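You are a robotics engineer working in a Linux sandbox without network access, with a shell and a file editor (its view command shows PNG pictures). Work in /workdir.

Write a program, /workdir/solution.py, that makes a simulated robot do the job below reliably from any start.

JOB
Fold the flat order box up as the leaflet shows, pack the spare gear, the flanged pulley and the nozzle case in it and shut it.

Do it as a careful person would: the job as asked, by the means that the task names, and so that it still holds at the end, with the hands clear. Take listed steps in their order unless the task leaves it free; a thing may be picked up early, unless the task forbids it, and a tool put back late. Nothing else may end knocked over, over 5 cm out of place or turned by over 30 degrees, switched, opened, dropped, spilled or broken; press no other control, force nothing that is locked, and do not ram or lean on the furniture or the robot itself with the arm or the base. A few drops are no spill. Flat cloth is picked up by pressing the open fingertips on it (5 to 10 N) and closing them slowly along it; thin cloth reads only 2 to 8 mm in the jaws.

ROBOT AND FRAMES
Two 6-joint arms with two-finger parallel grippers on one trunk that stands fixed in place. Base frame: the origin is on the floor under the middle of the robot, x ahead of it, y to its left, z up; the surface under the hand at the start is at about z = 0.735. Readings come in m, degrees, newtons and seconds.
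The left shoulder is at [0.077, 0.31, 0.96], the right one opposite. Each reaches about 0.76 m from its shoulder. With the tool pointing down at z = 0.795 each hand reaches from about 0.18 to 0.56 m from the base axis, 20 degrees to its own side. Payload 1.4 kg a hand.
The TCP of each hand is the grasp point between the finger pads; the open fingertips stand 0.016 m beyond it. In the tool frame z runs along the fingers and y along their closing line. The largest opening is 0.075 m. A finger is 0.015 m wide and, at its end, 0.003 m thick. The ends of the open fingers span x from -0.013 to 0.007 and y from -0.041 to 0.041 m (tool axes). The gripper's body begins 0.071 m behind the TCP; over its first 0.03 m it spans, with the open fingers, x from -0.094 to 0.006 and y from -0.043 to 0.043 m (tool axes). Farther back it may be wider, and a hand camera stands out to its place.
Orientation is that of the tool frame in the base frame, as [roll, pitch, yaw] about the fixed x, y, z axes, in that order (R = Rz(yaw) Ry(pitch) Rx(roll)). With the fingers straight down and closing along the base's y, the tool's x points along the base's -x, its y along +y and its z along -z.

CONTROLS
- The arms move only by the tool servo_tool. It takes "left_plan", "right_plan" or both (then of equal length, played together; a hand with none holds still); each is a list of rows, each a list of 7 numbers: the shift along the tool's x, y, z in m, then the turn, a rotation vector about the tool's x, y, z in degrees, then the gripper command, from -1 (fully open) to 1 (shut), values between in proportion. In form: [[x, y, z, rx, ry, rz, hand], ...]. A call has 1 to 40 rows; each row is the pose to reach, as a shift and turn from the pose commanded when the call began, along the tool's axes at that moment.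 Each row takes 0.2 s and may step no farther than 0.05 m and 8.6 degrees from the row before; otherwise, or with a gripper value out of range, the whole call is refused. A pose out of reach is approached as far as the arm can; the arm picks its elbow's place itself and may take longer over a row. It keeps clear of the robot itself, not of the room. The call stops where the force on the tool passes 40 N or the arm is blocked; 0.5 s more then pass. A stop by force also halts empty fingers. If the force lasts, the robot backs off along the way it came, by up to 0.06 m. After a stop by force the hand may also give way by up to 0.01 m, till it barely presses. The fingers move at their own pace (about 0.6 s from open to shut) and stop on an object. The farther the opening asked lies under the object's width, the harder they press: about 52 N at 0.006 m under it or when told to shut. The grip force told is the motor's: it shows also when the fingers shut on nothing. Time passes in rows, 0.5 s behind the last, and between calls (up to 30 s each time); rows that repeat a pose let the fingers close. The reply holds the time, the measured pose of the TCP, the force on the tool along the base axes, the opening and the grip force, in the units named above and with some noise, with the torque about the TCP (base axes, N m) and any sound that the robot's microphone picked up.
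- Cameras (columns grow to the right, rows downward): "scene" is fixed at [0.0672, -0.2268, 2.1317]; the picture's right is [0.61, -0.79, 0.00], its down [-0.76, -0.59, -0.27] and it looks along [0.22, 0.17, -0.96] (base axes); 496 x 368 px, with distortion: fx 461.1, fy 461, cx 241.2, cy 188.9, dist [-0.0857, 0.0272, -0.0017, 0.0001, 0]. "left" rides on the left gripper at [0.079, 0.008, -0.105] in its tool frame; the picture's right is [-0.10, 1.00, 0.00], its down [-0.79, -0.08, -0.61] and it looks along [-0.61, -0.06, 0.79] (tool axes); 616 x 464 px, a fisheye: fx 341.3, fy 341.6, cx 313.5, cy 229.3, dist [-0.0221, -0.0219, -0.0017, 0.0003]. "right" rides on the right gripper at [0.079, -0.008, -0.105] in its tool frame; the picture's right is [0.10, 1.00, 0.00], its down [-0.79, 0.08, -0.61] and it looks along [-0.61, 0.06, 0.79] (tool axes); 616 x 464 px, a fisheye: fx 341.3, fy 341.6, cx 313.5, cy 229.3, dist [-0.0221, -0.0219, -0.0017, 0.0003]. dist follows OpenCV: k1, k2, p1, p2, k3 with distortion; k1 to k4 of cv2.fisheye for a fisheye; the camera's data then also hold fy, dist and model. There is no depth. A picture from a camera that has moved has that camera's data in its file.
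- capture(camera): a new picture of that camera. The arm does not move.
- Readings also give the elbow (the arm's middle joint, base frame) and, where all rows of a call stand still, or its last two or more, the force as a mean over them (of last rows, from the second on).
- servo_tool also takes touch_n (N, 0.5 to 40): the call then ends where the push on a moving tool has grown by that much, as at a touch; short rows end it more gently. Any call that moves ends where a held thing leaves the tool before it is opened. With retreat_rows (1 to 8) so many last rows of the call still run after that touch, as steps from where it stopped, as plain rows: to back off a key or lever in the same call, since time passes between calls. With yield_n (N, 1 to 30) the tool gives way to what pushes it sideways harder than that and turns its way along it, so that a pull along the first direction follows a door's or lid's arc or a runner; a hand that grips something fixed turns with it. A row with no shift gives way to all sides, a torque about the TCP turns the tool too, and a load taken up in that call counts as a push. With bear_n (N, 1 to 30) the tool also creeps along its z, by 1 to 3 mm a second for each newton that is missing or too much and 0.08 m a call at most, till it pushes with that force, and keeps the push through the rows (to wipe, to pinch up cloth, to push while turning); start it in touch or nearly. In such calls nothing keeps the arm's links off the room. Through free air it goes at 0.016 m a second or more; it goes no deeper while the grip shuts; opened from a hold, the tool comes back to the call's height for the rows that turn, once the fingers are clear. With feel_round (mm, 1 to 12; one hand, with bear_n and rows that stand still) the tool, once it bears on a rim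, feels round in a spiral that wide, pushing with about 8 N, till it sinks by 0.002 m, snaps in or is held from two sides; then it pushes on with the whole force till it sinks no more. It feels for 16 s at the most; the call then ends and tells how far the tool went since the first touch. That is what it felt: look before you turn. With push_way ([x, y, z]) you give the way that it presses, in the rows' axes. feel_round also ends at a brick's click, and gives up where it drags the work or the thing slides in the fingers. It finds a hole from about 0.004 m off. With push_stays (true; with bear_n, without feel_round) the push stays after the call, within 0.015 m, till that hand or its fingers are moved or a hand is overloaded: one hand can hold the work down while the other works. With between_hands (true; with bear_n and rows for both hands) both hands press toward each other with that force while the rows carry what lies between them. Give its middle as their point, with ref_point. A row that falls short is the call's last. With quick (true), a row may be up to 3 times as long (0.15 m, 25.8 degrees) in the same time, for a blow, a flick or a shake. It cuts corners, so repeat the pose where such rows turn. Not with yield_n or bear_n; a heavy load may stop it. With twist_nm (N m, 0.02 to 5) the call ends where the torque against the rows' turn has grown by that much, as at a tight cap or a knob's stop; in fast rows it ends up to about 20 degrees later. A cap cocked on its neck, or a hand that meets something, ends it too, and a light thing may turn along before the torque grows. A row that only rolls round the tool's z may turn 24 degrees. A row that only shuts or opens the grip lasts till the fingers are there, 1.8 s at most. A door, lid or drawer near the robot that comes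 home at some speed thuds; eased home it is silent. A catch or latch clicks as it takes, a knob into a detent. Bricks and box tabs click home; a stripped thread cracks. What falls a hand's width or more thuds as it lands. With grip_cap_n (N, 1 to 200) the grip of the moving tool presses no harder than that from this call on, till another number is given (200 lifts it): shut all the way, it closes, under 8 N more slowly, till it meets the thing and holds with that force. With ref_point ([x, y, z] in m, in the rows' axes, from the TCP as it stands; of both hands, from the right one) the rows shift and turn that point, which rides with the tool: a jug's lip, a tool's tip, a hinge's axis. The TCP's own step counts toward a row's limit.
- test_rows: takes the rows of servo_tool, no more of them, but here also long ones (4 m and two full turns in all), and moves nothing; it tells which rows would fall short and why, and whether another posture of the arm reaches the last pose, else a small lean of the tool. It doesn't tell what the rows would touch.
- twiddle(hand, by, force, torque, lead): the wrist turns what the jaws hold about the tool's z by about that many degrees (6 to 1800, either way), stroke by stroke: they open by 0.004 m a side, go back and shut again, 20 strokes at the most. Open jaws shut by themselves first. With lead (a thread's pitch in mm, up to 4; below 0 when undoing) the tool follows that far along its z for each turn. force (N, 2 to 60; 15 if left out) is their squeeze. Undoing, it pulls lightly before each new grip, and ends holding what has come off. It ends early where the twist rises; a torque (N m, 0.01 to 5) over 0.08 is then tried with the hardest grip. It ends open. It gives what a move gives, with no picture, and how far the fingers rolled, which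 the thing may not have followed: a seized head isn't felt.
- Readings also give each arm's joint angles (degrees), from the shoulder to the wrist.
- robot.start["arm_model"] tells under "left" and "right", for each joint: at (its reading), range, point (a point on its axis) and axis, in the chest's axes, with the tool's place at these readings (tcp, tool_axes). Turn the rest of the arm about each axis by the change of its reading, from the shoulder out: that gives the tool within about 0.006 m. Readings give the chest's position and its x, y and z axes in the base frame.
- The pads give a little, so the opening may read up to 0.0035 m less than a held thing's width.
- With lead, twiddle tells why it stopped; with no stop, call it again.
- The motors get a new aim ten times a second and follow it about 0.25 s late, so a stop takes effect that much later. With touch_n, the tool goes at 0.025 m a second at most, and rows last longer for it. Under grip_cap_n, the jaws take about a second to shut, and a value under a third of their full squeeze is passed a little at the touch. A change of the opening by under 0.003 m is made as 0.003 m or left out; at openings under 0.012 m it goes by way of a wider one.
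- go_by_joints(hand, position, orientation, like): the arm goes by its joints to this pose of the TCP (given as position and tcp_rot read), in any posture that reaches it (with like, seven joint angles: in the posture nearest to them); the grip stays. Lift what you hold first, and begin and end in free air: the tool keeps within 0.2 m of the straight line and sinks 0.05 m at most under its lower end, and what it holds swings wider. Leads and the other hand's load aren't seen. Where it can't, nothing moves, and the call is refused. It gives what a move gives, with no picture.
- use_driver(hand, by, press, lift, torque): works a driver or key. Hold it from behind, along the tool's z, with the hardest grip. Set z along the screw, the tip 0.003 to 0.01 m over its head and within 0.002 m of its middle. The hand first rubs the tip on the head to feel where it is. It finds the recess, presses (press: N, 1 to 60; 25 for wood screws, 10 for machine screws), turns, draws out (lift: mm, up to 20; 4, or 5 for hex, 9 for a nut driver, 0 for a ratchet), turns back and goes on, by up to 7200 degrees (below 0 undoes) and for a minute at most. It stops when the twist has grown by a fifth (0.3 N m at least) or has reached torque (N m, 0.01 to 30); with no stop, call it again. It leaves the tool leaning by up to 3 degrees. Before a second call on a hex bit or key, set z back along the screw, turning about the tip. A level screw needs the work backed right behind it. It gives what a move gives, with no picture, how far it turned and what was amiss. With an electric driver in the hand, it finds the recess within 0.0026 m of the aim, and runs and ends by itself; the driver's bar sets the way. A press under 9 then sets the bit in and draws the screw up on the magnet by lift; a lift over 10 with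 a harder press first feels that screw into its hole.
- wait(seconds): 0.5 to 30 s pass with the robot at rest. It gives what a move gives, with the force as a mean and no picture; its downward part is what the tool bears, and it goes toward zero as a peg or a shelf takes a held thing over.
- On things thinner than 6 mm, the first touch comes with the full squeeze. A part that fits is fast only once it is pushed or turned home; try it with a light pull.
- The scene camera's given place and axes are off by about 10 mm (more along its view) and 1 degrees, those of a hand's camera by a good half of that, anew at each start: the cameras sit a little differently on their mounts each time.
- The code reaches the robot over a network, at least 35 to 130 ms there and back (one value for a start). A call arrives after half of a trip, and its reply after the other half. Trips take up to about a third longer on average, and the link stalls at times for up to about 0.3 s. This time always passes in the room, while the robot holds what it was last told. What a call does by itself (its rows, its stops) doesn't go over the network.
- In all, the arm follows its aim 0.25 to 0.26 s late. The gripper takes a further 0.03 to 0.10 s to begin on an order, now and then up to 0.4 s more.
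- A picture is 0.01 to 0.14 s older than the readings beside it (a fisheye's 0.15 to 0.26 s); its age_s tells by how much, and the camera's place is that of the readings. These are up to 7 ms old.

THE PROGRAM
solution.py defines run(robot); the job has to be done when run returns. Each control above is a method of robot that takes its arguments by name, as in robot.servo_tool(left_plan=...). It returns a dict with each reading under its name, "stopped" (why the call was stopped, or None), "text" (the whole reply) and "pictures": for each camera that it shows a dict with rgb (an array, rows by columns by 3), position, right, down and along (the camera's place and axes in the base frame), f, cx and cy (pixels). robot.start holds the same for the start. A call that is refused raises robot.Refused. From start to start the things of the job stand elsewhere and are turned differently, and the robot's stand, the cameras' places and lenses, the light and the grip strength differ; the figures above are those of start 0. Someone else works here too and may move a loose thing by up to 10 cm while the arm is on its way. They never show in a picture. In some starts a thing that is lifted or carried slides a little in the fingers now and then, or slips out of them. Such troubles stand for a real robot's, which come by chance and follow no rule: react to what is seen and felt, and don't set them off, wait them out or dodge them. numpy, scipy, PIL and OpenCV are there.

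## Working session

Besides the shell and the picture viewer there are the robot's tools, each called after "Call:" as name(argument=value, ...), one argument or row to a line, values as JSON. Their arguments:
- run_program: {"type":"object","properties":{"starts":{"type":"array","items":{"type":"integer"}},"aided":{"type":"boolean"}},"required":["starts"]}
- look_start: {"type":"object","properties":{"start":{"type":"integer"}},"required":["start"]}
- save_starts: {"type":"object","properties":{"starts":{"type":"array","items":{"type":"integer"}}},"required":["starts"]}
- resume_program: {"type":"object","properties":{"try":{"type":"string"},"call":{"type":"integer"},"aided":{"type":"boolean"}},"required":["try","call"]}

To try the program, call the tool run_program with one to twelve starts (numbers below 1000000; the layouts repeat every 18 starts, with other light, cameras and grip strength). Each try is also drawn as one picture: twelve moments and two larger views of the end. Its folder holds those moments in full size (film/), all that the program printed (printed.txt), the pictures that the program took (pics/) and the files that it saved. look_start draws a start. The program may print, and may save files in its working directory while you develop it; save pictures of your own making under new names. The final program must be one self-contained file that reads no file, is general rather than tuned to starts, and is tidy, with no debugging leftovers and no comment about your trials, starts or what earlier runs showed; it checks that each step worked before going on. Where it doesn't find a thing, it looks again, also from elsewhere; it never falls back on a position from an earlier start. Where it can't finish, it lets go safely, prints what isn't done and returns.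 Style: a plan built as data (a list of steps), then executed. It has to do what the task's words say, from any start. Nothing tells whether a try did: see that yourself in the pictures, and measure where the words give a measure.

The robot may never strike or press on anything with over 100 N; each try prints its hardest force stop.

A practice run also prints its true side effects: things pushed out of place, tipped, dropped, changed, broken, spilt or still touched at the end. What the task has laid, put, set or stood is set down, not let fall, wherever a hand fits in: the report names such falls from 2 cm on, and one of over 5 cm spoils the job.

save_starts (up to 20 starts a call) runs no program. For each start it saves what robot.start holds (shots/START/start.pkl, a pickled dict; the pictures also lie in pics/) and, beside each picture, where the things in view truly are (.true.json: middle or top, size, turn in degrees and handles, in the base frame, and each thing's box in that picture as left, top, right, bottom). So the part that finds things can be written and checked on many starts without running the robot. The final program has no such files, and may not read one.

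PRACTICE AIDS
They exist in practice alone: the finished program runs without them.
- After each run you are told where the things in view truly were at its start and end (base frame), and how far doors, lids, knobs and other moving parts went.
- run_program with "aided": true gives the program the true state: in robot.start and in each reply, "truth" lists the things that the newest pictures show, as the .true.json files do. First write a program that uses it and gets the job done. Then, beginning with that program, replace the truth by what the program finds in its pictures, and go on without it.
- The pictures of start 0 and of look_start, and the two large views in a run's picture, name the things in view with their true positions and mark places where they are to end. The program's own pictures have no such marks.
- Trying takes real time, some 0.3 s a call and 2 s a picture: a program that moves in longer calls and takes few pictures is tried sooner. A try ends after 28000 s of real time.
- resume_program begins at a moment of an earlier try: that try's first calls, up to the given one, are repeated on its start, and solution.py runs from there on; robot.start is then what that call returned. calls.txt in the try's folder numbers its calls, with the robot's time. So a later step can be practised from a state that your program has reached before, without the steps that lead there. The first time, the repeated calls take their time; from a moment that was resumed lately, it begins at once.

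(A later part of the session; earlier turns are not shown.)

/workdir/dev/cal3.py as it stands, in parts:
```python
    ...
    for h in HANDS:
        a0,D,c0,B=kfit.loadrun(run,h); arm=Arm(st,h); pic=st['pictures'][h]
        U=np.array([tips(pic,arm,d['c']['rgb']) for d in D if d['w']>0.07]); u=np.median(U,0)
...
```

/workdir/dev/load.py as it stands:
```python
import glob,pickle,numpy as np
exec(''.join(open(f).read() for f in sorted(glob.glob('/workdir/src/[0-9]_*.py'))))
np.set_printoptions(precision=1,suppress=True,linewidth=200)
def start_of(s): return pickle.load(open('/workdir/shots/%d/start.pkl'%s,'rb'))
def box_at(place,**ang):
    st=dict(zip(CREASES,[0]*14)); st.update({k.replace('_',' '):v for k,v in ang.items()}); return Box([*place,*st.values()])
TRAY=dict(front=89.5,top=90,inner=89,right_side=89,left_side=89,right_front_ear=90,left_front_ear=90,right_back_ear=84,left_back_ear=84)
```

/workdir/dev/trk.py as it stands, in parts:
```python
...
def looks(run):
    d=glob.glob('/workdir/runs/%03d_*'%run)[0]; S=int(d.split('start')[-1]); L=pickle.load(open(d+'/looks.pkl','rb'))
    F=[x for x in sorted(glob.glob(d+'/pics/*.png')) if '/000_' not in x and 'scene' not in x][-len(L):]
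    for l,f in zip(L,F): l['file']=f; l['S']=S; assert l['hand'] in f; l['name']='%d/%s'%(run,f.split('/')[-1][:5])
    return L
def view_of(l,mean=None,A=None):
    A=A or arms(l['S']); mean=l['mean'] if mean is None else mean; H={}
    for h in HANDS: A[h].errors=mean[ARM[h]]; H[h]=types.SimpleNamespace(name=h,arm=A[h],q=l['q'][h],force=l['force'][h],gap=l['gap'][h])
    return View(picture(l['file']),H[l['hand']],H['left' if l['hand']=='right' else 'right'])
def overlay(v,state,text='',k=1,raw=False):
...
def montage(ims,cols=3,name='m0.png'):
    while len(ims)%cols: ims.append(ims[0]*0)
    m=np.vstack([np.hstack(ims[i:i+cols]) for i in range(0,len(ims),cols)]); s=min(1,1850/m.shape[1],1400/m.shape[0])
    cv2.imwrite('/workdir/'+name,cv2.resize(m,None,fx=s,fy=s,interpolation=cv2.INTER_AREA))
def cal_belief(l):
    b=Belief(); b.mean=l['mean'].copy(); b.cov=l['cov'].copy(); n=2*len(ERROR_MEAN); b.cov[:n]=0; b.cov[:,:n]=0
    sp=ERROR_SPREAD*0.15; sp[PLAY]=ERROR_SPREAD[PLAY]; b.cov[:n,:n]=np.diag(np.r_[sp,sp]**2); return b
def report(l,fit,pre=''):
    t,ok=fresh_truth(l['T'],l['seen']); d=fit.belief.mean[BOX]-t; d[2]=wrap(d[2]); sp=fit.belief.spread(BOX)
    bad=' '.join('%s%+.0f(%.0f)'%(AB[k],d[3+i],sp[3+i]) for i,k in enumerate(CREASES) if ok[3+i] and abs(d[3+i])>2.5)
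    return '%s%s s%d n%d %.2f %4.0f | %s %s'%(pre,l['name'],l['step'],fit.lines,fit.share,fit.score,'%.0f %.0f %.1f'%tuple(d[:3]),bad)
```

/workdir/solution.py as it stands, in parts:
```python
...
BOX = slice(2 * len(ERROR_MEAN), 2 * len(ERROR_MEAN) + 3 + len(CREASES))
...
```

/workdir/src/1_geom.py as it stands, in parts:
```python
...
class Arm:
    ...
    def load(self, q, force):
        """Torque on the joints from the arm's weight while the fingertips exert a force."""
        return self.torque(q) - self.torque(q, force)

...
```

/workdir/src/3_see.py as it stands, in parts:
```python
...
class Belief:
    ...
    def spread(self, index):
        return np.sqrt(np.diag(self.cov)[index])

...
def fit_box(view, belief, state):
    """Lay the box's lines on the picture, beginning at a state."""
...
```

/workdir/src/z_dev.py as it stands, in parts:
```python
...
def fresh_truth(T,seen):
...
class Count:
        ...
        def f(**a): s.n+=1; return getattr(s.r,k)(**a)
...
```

```bash
cd /workdir; cat > /tmp/t4.py <<'E'
exec(open('/workdir/dev/trk.py').read())
for run in map(int,sys.argv[1:]):
  for l in looks(run):
    b=cal_belief(l); v=view_of(l); f=fit_box(v,b,b.mean); print(report(l,f))
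E
python3 /tmp/t4.py 68; ls runs | tail -15
```

```text
68/004_r s0 n185 0.88  110 | -0 -0 0.0 
68/008_r s0 n195 0.91  128 | -2 2 0.5 
68/011_r s0 n159 0.85   85 | -0 -0 0.2 
68/022_r s0 n157 0.85   87 | -0 -1 0.2 
68/024_r s0 n161 0.87   91 | -0 -0 0.1 
68/033_r s0 n155 0.86   83 | -1 -1 0.3 
68/035_r s0 n171 0.90   98 | 0 -0 0.1 
68/044_r s0 n159 0.86   92 | -1 -1 0.2 
68/046_r s1 n186 0.87   92 | -0 -0 0.0 
68/056_r s1 n175 0.76   63 | -12 5 -0.8 rs+10(0)
68/058_r s1 n125 0.84   66 | 0 -0 -0.1 
68/068_r s1 n135 0.88   83 | 1 -1 -0.1 
68/071_r s1 n127 0.87   71 | 0 -0 -0.0 
68/081_r s1 n137 0.85   83 | 1 0 0.2 
68/084_r s1 n138 0.86   79 | 0 -0 0.0 
68/093_r s1 n143 0.86   85 | -1 -2 0.4 
68/096_r s2 n186 0.85   90 | 0 -0 0.0 
68/105_l s2 n170 0.88   90 | -1 -2 -0.2 rs+7(1)
68/109_r s2 n179 0.89  106 | -1 -0 0.1 
68/111_r s2 n146 0.88   89 | -0 -0 -0.0 
68/128_r s2 n181 0.93  117 | 2 1 0.3 lfe-15(6) lbe-6(16)
68/131_r s3 n170 0.88   96 | -0 0 -0.0 
68/139_r s3 n185 0.94  116 | -2 0 0.5 rfe-25(9) rbe-7(16)
68/141_r s3 n143 0.88   79 | 0 -0 0.0 
68/150_r s3 n146 0.89   85 | 1 -1 0.6 rfe+5(16)
68/154_l s4 n210 0.87  114 | -0 -0 0.7 
68/157_r s4 n135 0.96   81 | -0 -0 0.1 
68/162_r s4 n249 0.90  142 | -1 -0 0.4 rs+3(0)
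68/164_r s5 n158 0.96  101 | 0 0 -0.0 
68/169_r s5 n284 0.92  160 | 0 -1 0.1 
68/171_r s6 n195 0.91  123 | 0 -0 0.0 
68/176_r s6 n216 0.90  128 | -1 -1 -0.2 
68/178_r s6 n208 0.91  127 | -0 -0 -0.0 
68/183_r s6 n214 0.90  130 | -0 -1 -0.2 
68/186_l s7 n181 0.88   98 | -1 -0 -0.4 
68/189_r s7 n164 0.91   99 | 0 0 0.0 
68/194_r s7 n194 0.85  100 | 0 -1 -0.2 lfe+19(0)
68/198_r s8 n134 0.94   85 | 0 -0 0.0 
68/205_r s8 n137 0.94   88 | -1 -2 -0.1 t-7(3) i+6(3)
68/207_r s8 n130 0.95   87 | 0 -0 -0.0 
68/214_r s8 n131 0.94   86 | 0 -1 -0.0 t-7(3) i+6(3)
68/216_r s9 n156 0.92   98 | -0 -0 0.0 
68/220_l s9 n191 0.90  118 | -1 -0 0.0 
68/227_l s9 n205 0.90  119 | -1 2 -0.1 t+8(3) i-4(2)
68/229_l s10 n215 0.90  124 | 0 -0 -0.0 
68/234_l s10 n178 0.88   95 | 0 2 0.1 rs+3(0) ls+5(0)
68/236_l s11 n148 0.88   84 | 0 0 -0.0 
68/256_l s11 n124 0.90   71 | 1 -2 0.0 f-3(1) t+4(5) i-6(11)
68/260_l s12 n128 0.96   85 | -0 -1 -0.0 
68/268_l s13 n205 0.89  119 | 1 0 0.0 
68/280_r s13 n140 0.93   92 | -1 -0 0.5 b-3(1) l+3(1)
065_start3
066_start12
066_start3
066_start7
067_start7
068_start7
069_start7
070_start7
071_start7
072_start7
073_start7
074_start7
075_start7
076_start7
077_start7
```

```bash
cd /workdir; python3 /tmp/t4.py 70 71 74 75 76 77 | cut -c1-100; cat > /tmp/t5.py <<'E'
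exec(open('/workdir/dev/trk.py').read())
ims=[]
for a in sys.argv[1:]:
    run,n=a.split('/'); l=[l for l in looks(int(run)) if l['name'].startswith(a)][0]
    b=cal_belief(l); v=view_of(l); f=fit_box(v,b,b.mean); t,ok=fresh_truth(l['T'],l['seen']); print(report(l,f)); print(' prior',b.mean[BOX]); print(' sd',b.spread(BOX)); print(' true',t); ims.append(overlay(v,f.belief.mean,l['name'],k=1.5))
montage(ims,2)
E
python3 /tmp/t5.py 68/056 68/194 68/105 68/139
```

```text
70/287_r s14 n127 0.94   76 | 6 3 -0.2 b-4(1) l+3(1)
70/292_r s14 n241 0.90  146 | 3 0 1.1 b-5(1) l+6(1)
70/295_r s15 n140 0.79   62 | -0 -0 0.0 l+6(0)
70/300_r s15 n223 0.85  107 | 0 1 0.1 b-3(1) l+5(1) fl+5(0)
70/303_r s16 n137 0.72   50 | 0 -0 0.0 l+6(0)
70/307_r s16 n136 0.86   74 | 1 -1 1.1 b-5(1) l+6(1) lw+42(2)
70/310_r s16 n133 0.72   49 | 0 0 0.0 b+3(0) l+6(0)
70/314_r s16 n105 0.85   54 | 3 -3 1.3 l+12(1) lw+69(2)
70/317_r s16 n140 0.79   51 | -0 -0 -1.0 l+5(0)
70/321_r s16 n136 0.86   71 | 1 -1 0.5 b-5(1) l+5(1) lw+76(2)
71/287_r s14 n123 0.86   63 | 2 -0 1.5 
71/292_r s14 n236 0.87  131 | 4 2 0.4 b-5(1) l+5(1)
71/295_r s15 n140 0.84   70 | -1 -0 -0.0 
71/300_r s15 n247 0.85  113 | 1 2 1.5 b-3(1) l+5(1) fl+6(0)
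71/303_r s16 n141 0.87   73 | -0 -0 -1.0 
71/307_r s16 n138 0.92   88 | 1 -0 1.0 fl-3(0)
71/311_r s17 n120 0.90   65 | 0 1 -0.9 
71/315_r s17 n117 0.89   60 | -1 -0 -0.2 rw+3(1)
71/320_r s18 n32 0.97   23 | -6 -1 0.8 
71/326_r s18 n162 0.93  105 | -2 -1 0.2 
71/332_l s19 n118 0.98   78 | -1 -2 0.5 
71/340_l s19 n190 0.91  116 | 0 0 0.0 
71/342_l s19 n190 0.92  118 | 0 0 0.0 
71/346_l s20 n110 0.90   75 | -0 -0 0.0 
71/354_l s20 n158 0.91   93 | -1 -0 -0.0 
71/356_l s20 n160 0.91   94 | 0 -0 -0.0 
71/360_l s21 n0 0.00    0 | 0 0 0.0 
71/368_l s21 n158 0.95   98 | -1 1 0.0 
71/370_l s21 n159 0.92   97 | -0 0 0.0 
71/373_l s22 n59 0.85   41 | -0 -0 0.0 
71/377_r s22 n66 0.88   45 | -0 -0 -0.0 
71/392_r s22 n135 0.56   29 | -14 -110 2.8 b+51(1) l+48(1) fl+35(8) rbe+5(2) rw+3(0)
71/396_l s22 n200 0.88  110 | -0 -0 0.1 l+3(0) lbe+5(0)
71/402_l s22 n57 0.89   41 | -1 -0 0.8 b+3(0) l-3(0)
71/406_r s22 n78 0.92   54 | -0 0 -0.1 
71/421_r s22 n108 0.55   12 | -12 -110 1.8 b+52(1) l+34(1) fl+35(8) rbe+5(2)
71/425_l s22 n201 0.87  110 | -0 -0 0.0 l+3(0) lbe+5(0)
71/431_l s22 n59 0.88   41 | -1 -2 0.0 
71/435_r s22 n75 0.88   49 | -0 -0 0.1 
71/450_r s22 n112 0.57   17 | -11 -113 1.6 b+51(1) l+48(1) fl+35(8) rbe+5(2)
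74/271_l s13 n203 0.89  117 | 1 0 0.1 
74/283_r s13 n128 0.92   86 | -3 1 0.4 b-3(1)
74/287_r s14 n54 0.57    9 | 1 9 0.4 b+22(1) l+11(1)
74/293_r s14 n86 0.51    4 | -0 -1 1.3 b+67(1) l+15(3) fl-54(0)
74/296_r s14 n164 0.88   77 | -0 0 0.0 
74/302_r s14 n81 0.52    2 | 0 2 0.5 b+75(2) l+3(4) fl-21(0)
74/305_r s14 n167 0.92   99 | -1 -0 0.1 
74/311_r s14 n84 0.49    0 | 1 3 0.8 b+75(2) fl-7(0)
75/272_l s13 n205 0.89  119 | 1 0 0.0 
75/284_r s13 n136 0.93   91 | -1 1 -0.0 
75/288_r s14 n125 0.89   67 | 2 -1 1.2 
75/293_r s14 n255 0.91  147 | 4 0 0.1 b-3(1) l+3(1) rw+5(1)
75/296_r s15 n136 0.88   72 | 0 0 0.0 
75/301_r s15 n250 0.91  132 | 1 1 0.6 b-4(1) l+3(1)
75/304_r s16 n139 0.92   81 | -1 0 0.1 
75/308_r s16 n142 0.92   90 | 1 -1 0.5 
75/312_r s17 n123 0.89   64 | 0 1 0.1 
75/316_r s17 n113 0.94   57 | -2 -1 1.0 l+3(1) rw+3(1)
75/319_r s17 n121 0.88   58 | 0 -0 0.1 
75/323_r s17 n133 0.89   75 | 1 -1 0.1 
75/328_r s18 n32 1.00   23 | -6 0 0.6 
75/334_r s18 n159 0.97  107 | -1 -2 0.1 b+3(1) l-3(1)
75/340_l s19 n126 0.94   81 | 0 -2 0.8 
75/348_l s19 n177 0.92  110 | 0 0 0.0 
75/350_l s19 n178 0.92  114 | 0 0 0.0 
75/354_l s20 n108 0.87   67 | -0 0 0.0 
75/362_l s20 n171 0.89   91 | -1 -0 -0.0 
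75/364_l s20 n170 0.89   94 | -0 0 -0.0 
75/368_l s21 n0 0.00    0 | 0 0 0.0 
75/375_l s21 n170 0.89   95 | 0 -0 0.0 
75/377_l s21 n172 0.90   96 | 0 0 0.0 
75/380_l s22 n196 0.89  107 | -0 0 0.0 
75/384_r s22 n75 0.87   46 | -0 3 0.0 
75/390_r s22 n88 0.91   57 | -1 0 0.3 l+4(1) fl-4(0)
75/394_l s23 n56 0.93   43 | 0 -2 0.2 
75/398_r s23 n85 0.92   54 | 0 0 0.0 
75/404_l s23 n129 0.80   65 | -2 -2 -0.3 rbe-3(0) lbe-3(0)
75/416_r s23 n100 0.66   36 | -0 -0 1.0 b+17(1) l+32(1) fl+43(8)
75/419_l s23 n57 0.95   43 | -0 -0 0.0 
75/423_r s23 n84 0.54   17 | -0 -0 -0.0 b+17(0) l+7(0)
75/429_l s23 n212 0.92  122 | -5 -5 0.0 rbe-19(0) lbe-17(0)
75/441_r s23 n104 0.92   50 | 2 -10 0.4 l+4(1) fl-4(8)
75/445_l s23 n135 0.65   24 | -7 17 -0.0 fl+5(1)
76/404_l s23 n54 0.96   43 | 0 -1 0.1 
76/408_r s23 n84 0.92   53 | 0 0 0.0 
76/414_l s23 n109 0.85   66 | -1 0 -0.2 rbe-4(0) lbe-3(0)
76/428_r s23 n117 0.58   21 | 0 -7 1.4 b+26(1) l+33(1) fl+29(8)
76/432_l s23 n191 0.81   85 | -0 -1 -0.0 b+17(0) l+7(1)
76/438_l s23 n51 0.90   38 | -1 -2 0.4 
76/442_r s23 n88 0.94   58 | 0 1 0.2 
76/448_l s23 n114 0.80   59 | -1 -0 0.9 rbe-3(0) lbe-3(0)
76/462_r s23 n109 0.68   35 | -1 -5 1.2 b+25(1) l+33(1) fl+29(8)
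76/466_l s23 n191 0.77   79 | -0 -1 0.0 b+16(0) l+7(1)
76/472_l s23 n54 0.89   39 | -1 -2 -0.3 
76/476_r s23 n87 0.90   51 | -0 0 -0.0 
76/482_l s23 n119 0.85   70 | 0 -0 -0.9 b+3(1) l-3(1) rbe-3(0) lbe-3(0)
76/496_r s23 n123 0.68   33 | -2 -13 0.8 b+25(1) l+39(1) fl+25(8)
77/405_l s23 n56 0.89   41 | 1 -3 0.2 
77/409_r s23 n85 0.89   54 | 0 0 -0.0 
77/415_l s23 n111 0.82   63 | -0 -1 0.5 rbe-3(0) lbe-3(0)
77/426_l s23 n135 0.87   80 | -1 -1 0.3 fl-3(2)
77/438_r s23 n124 0.94   79 | 0 1 0.1 b-4(1) fl+3(8)
68/056_r s1 n175 0.76   63 | -12 5 -0.8 rs+10(0)
 prior [ 440.  -185.   140.     0.4    0.     0.     0.1   -0.2    0.    36.1    0.     0.1    0.     0.2    0.4    0.2    0. ]
 sd [ 6.4  6.4  3.2  0.   0.   0.   0.   0.   0.  10.   0.   0.   0.   0.   0.   0.   0. ]
 true [ 440.  -188.   140.     0.3    0.     0.     0.    -0.     0.    40.3    0.     0.1    0.     0.2    0.4    0.2    0. ]
68/194_r s7 n194 0.85  100 | 0 -1 -0.2 lfe+19(0)
 prior [ 398.  -158.   193.    -0.    -0.1    0.1   -0.    -0.     0.    88.1   81.5   82.3    0.    86.4   84.    84.4    0.1]
 sd [ 2.5  2.5  1.3  0.   0.   0.   0.   0.   0.   0.   0.   0.   0.   0.  10.   0.   0. ]
 true [ 398.  -158.   193.     0.    -0.2    0.2   -0.1   -0.     0.    88.1   81.5   82.3    0.    86.4   78.2   84.4    0.1]
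68/105_l s2 n170 0.88   90 | -1 -2 -0.2 rs+7(1)
 prior [ 400.  -156.   195.     0.1    0.     0.    -0.     0.     0.    80.    -0.     0.1    0.    37.2    0.4    0.3    0.1]
 sd [5.  5.  2.5 0.  0.  0.  0.  0.  0.  6.  0.  0.  0.  0.1 0.  0.  0. ]
 true [ 404.  -156.   195.     0.2    0.     0.     0.    -0.     0.    78.9   -0.     0.1    0.    36.4    0.4    0.3    0.1]
68/139_r s3 n185 0.94  116 | -2 0 0.5 rfe-25(9) rbe-7(16)
 prior [ 399.  -158.   193.     0.     0.3    0.    -0.1   -0.     0.    87.   -18.   -18.     0.    87.7  -11.9  -12.1    0.1]
 sd [ 2.5  2.5  1.3  0.   0.   0.   0.   0.   0.   8.  16.  16.   0.   0.1  0.2  0.2  0. ]
 true [ 400.  -158.   193.    -0.     0.3    0.     0.    -0.     0.    83.4  -10.8  -10.9    0.    87.7  -11.9  -12.1    0.1]
```

View /workdir/m0.png

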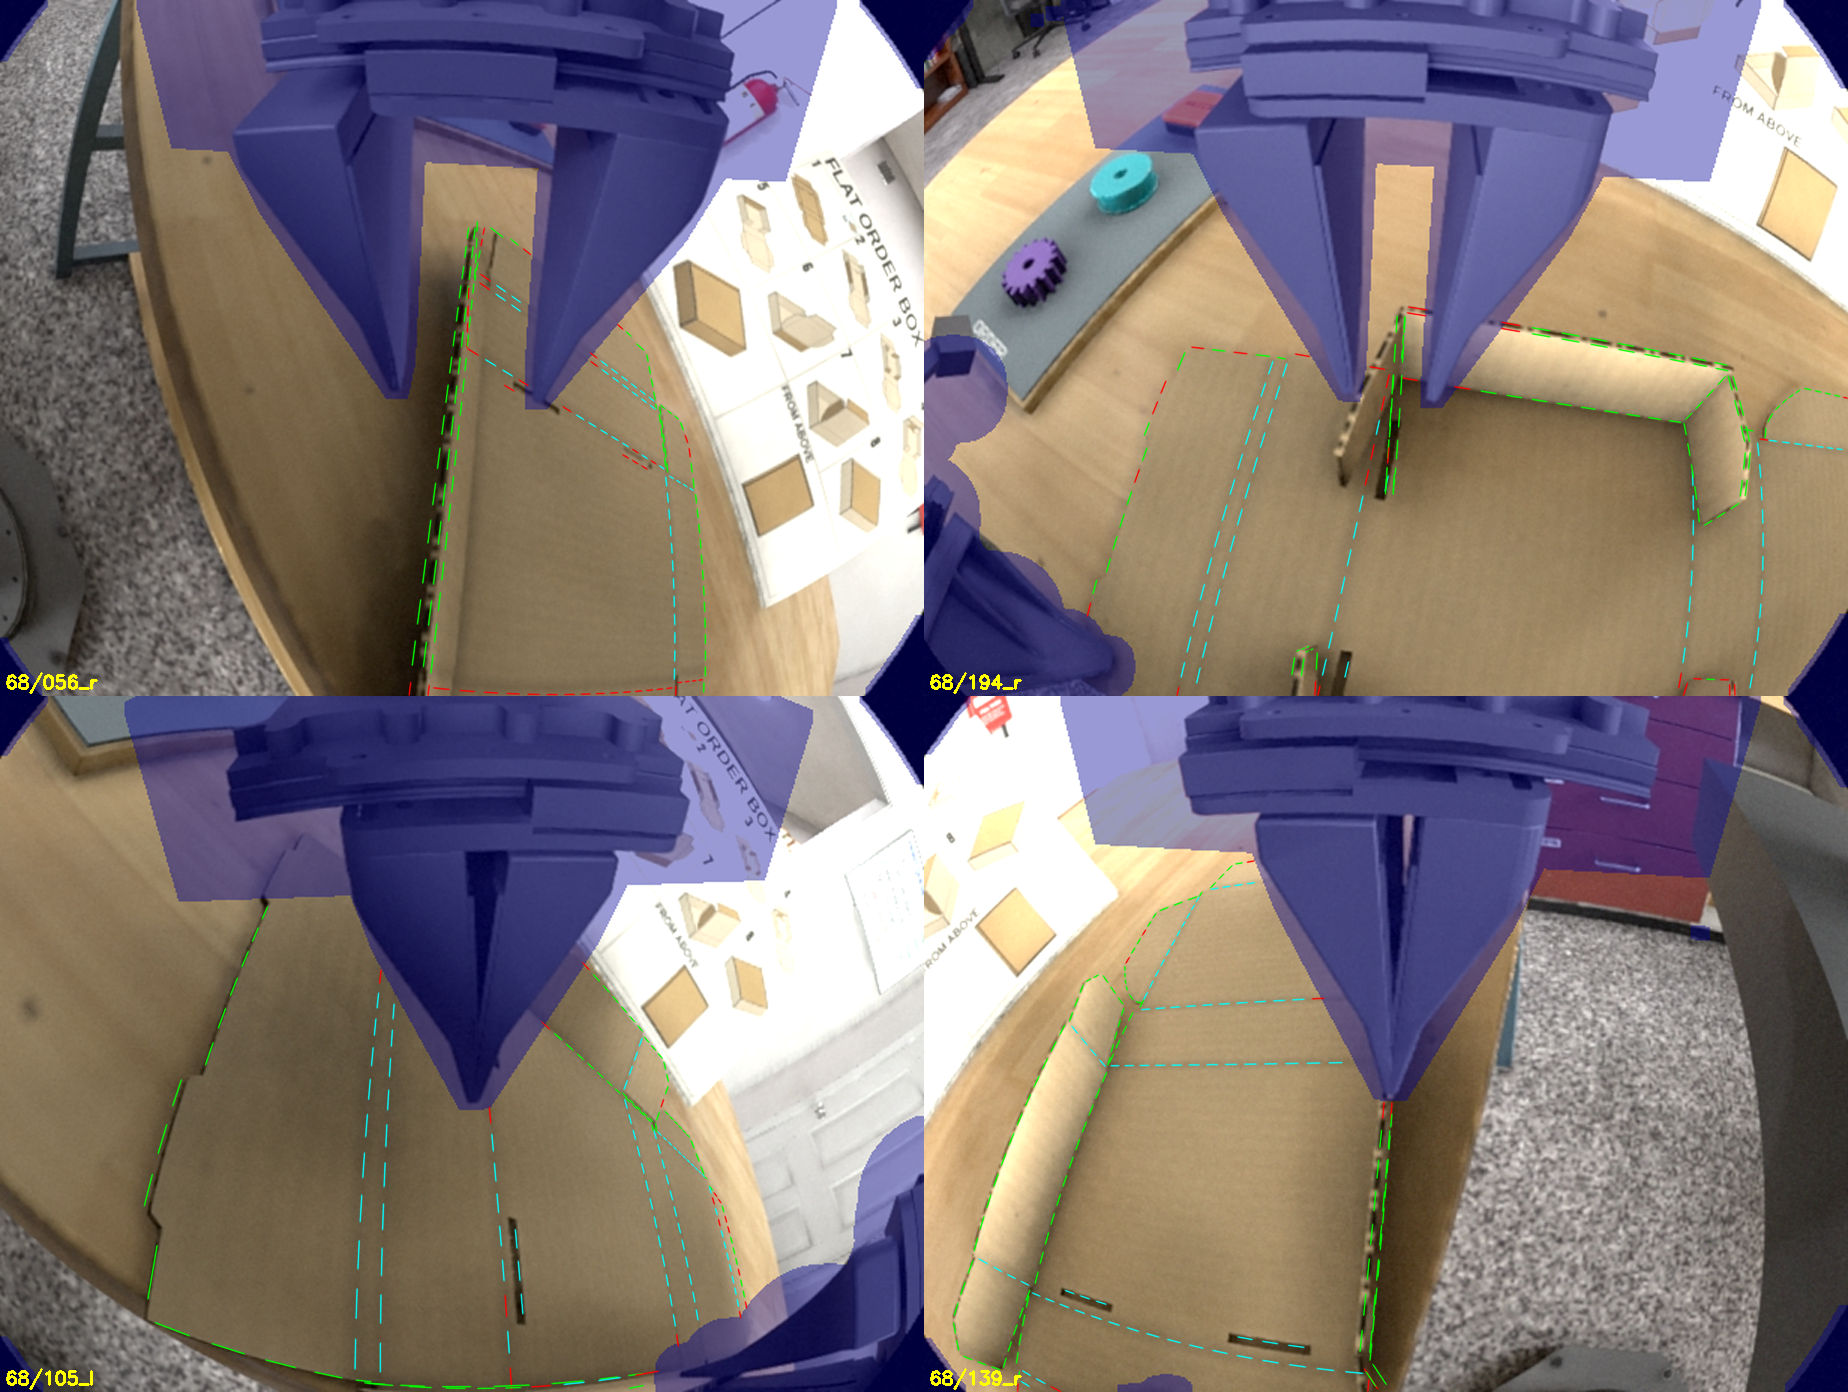

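```bash
cd /workdir; cat dev/cal3.py dev/tips.py | cut -c1-220; python3 - <<'E'
import pickle,numpy as np
np.set_printoptions(precision=1,suppress=True,linewidth=200)
for s in (3,7,12):
    for h,e in pickle.load(open('/workdir/dev/cal_%d.pkl'%s,'rb')).items(): print(s,h[0],np.array(e)[:6],np.array(e)[12:18].round(2),np.array(e)[18:])
E
cat > /tmp/t6.py <<'E'
exec(open('/workdir/dev/trk.py').read())
ims=[]
for s in range(12):
    im=start_of(s)['pictures']['right']['rgb'][::-1,::-1,::-1].copy(); cv2.putText(im,str(s),(5,450),0,1,(0,255,255),2); ims.append(im)
montage(ims,4)
E
python3 /tmp/t6.py
```

```text
# offline calibration of a start from its 012 run -> dev/cal_S.pkl
import sys; sys.path.insert(0,'/workdir/dev')
import kfit, glob, pickle
from a_geom import *
from scipy.optimize import least_squares
np.set_printoptions(precision=2,suppress=True,linewidth=200)
def tips(pic,arm,img):
    L=np.log(cv2.GaussianBlur(img.astype(np.float32),(0,0),0.6)+3); ch=L[...,0]-L[...,2]; out=[]
    mp,mR=arm.true_mount(ERROR_MEAN)
    for s in (1,-1):
        u=project(pic,(np.array([0.0045,s*0.0395,0])-mp)@mR).round().astype(int)
        w=cv2.resize(ch[u[1]-35:u[1]+55,u[0]-45:u[0]+45],None,fx=4,fy=4,interpolation=cv2.INTER_CUBIC)
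        lo,hi=np.percentile(w,5),np.percentile(w,60); m=(w<(lo+hi)/2).astype(np.uint8)
        n,lab,st,_=cv2.connectedComponentsWithStats(m); k=1+st[1:,4].argmax(); yy,xx=np.nonzero(lab==k)
        top=yy.min(); sel=yy<top+8
        out.append([(xx[sel].mean()+.5)/4-.5+u[0]-45,(top+1)/4-.5+u[1]-35])
    return np.array(out)
for run in sorted(glob.glob('/workdir/runs/012_*')):
    S=run.split('start')[-1]; st=pickle.load(open('/workdir/shots/%s/start.pkl'%S,'rb')); cal={}
    for h in HANDS:
        a0,D,c0,B=kfit.loadrun(run,h); arm=Arm(st,h); pic=st['pictures'][h]
        U=np.array([tips(pic,arm,d['c']['rgb']) for d in D if d['w']>0.07]); u=np.median(U,0)
        for d in D:
            p,R=lens_pose(d['c']); Rm=R@arm.mount[1].T; d['q']=arm.solve(p-Rm@arm.mount[0],Rm,d['q'])[0]; d['g']=arm.torque(d['q'])
        def errs(e):
            mp,mR=arm.true_mount(e); E=[]
            for d in D:
                t,R=arm.true_pose(d['q'],e,d['g']); Rt=d['R']@mR.T
                E.append(np.r_[(t-(d['p']-Rt@mp))*1e3,to_vector(R@Rt.T)])
            return np.array(E)
        def tres(e):
            mp,mR=arm.true_mount(e); return (project(pic,(np.array([[0.0045,0.0395,0],[0.0045,-0.0395,0]])-mp)@mR)-u).ravel()
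        for wt in (0,2):
            o=least_squares(lambda e:np.r_[(errs(e)*[1,1,1,3,3,3]).ravel(),(e-ERROR_MEAN)/ERROR_SPREAD,tres(e)*wt],ERROR_MEAN,loss='soft_l1')
            print(S,h,wt,errs(o.x).std(0),'zero',o.x[ZERO],'lens',o.x[LENS_SHIFT],o.x[LENS_TURN],tres(o.x),np.median(np.abs(U-u),0).ravel() if wt else '')
        cal[h]=o.x
    pickle.dump(cal,open('/workdir/dev/cal_%s.pkl'%S,'wb'))
from fit0 import *
def rays(c,uv):
    x=(uv[...,0]-c['cx'])/c['f']; y=(uv[...,1]-c['cy'])/c['fy']; td=np.hypot(x,y)+1e-12; t=td.copy(); k=c['dist']
    for _ in range(8): t2=t*t; t=td/(1+t2*(k[0]+t2*(k[1]+t2*(k[2]+t2*k[3]))))
    return np.stack([x/td*np.sin(t),y/td*np.sin(t),np.cos(t)],-1)
def toolcam(st,h):
    c=st['pictures'][h]; R0=Rot.from_euler('xyz',st[h+'_tcp_rot'],degrees=True).as_matrix()
    return withpose(c,R0.T@(c['position']-st[h+'_position']),R0.T@Rot.from_matrix(np.array([c['right'],c['down'],c['along']]).T).as_matrix())
if __name__=='__main__':
  rows=[]
  for h in ('right','left'):
    ims=[]
    for s in range(18):
        st=pickle.load(open('/workdir/shots/%d/start.pkl'%s,'rb')); c=toolcam(st,h)
        if s<4: print(h,s,c['position'],c['along'],c['f'],c['cx'],c['cy'])
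        uv=project(c,np.array([[0.007,.0375,.016],[0.007,.041,.016],[-.008,.0375,.016],[0,.0375,0]]))
        u0=np.round(uv[0]).astype(int)-[30,25]; im=cv2.resize(c['rgb'][u0[1]:u0[1]+70,u0[0]:u0[0]+60,::-1],None,fx=2.5,fy=2.5,interpolation=cv2.INTER_CUBIC)
        im=np.clip(im*1.4,0,255).astype(np.uint8)
        for p,col in zip(uv,[(0,0,255),(0,0,255),(0,255,0),(255,0,0)]): cv2.circle(im,tuple(np.round((p-u0+.5)*2.5).astype(int).tolist()),2,col,-1)
        ims.append(im)
    rows+=[np.hstack(ims[:9]),np.hstack(ims[9:])]
  cv2.imwrite('/workdir/m0.png',np.vstack(rows))
3 l [-0.6 -0.7  1.6 -1.7 -0.8 -1.4] [-0.   0.1  0.   0.4  1.   0. ] [-3.1 -5.6  2.3  0.2 -1.1  0.1  2.3 -0.1 -1.9 -0.1 -0.4  0.5]
3 r [ 0.4 -0.5  0.5  1.2  1.8 -4.3] [0.  0.1 0.1 0.7 0.8 0. ] [ 9.8  2.3 -1.7  0.4 -0.9  0.1 -4.9  1.   3.5 -0.8  0.4  0.5]
7 l [-0.6 -0.8  0.7  0.3 -1.1  1.5] [-0.   0.1  0.   0.4  0.6  0. ] [ 0.7 -1.2 -2.7  0.1 -0.7  0.1  1.3  5.3 -2.  -0.1 -0.1 -0.1]
7 r [-0.2 -0.4  0.3 -0.2 -1.8  1.1] [-0.   0.1  0.   0.5  1.   0. ] [ 1.7 -5.9 -2.3  0.3 -0.8 -0.   2.   3.9  6.4 -0.7 -0.1  0.3]
12 l [ 0.4 -0.3  0.4 -3.4  1.6  1.1] [0.  0.1 0.  0.2 0.3 0. ] [-11.5  -3.2   1.5  -0.   -1.   -0.1   0.1   3.4  -4.6  -0.2   0.1  -0.2]
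12 r [ 0.5 -1.   0.8 -3.2  1.4 -1.2] [0.  0.1 0.  0.5 0.8 0. ] [-8.4 -0.5 -0.7  0.5 -0.9  0.1  6.9 -1.1  3.2  0.5  0.6 -0.3]
```

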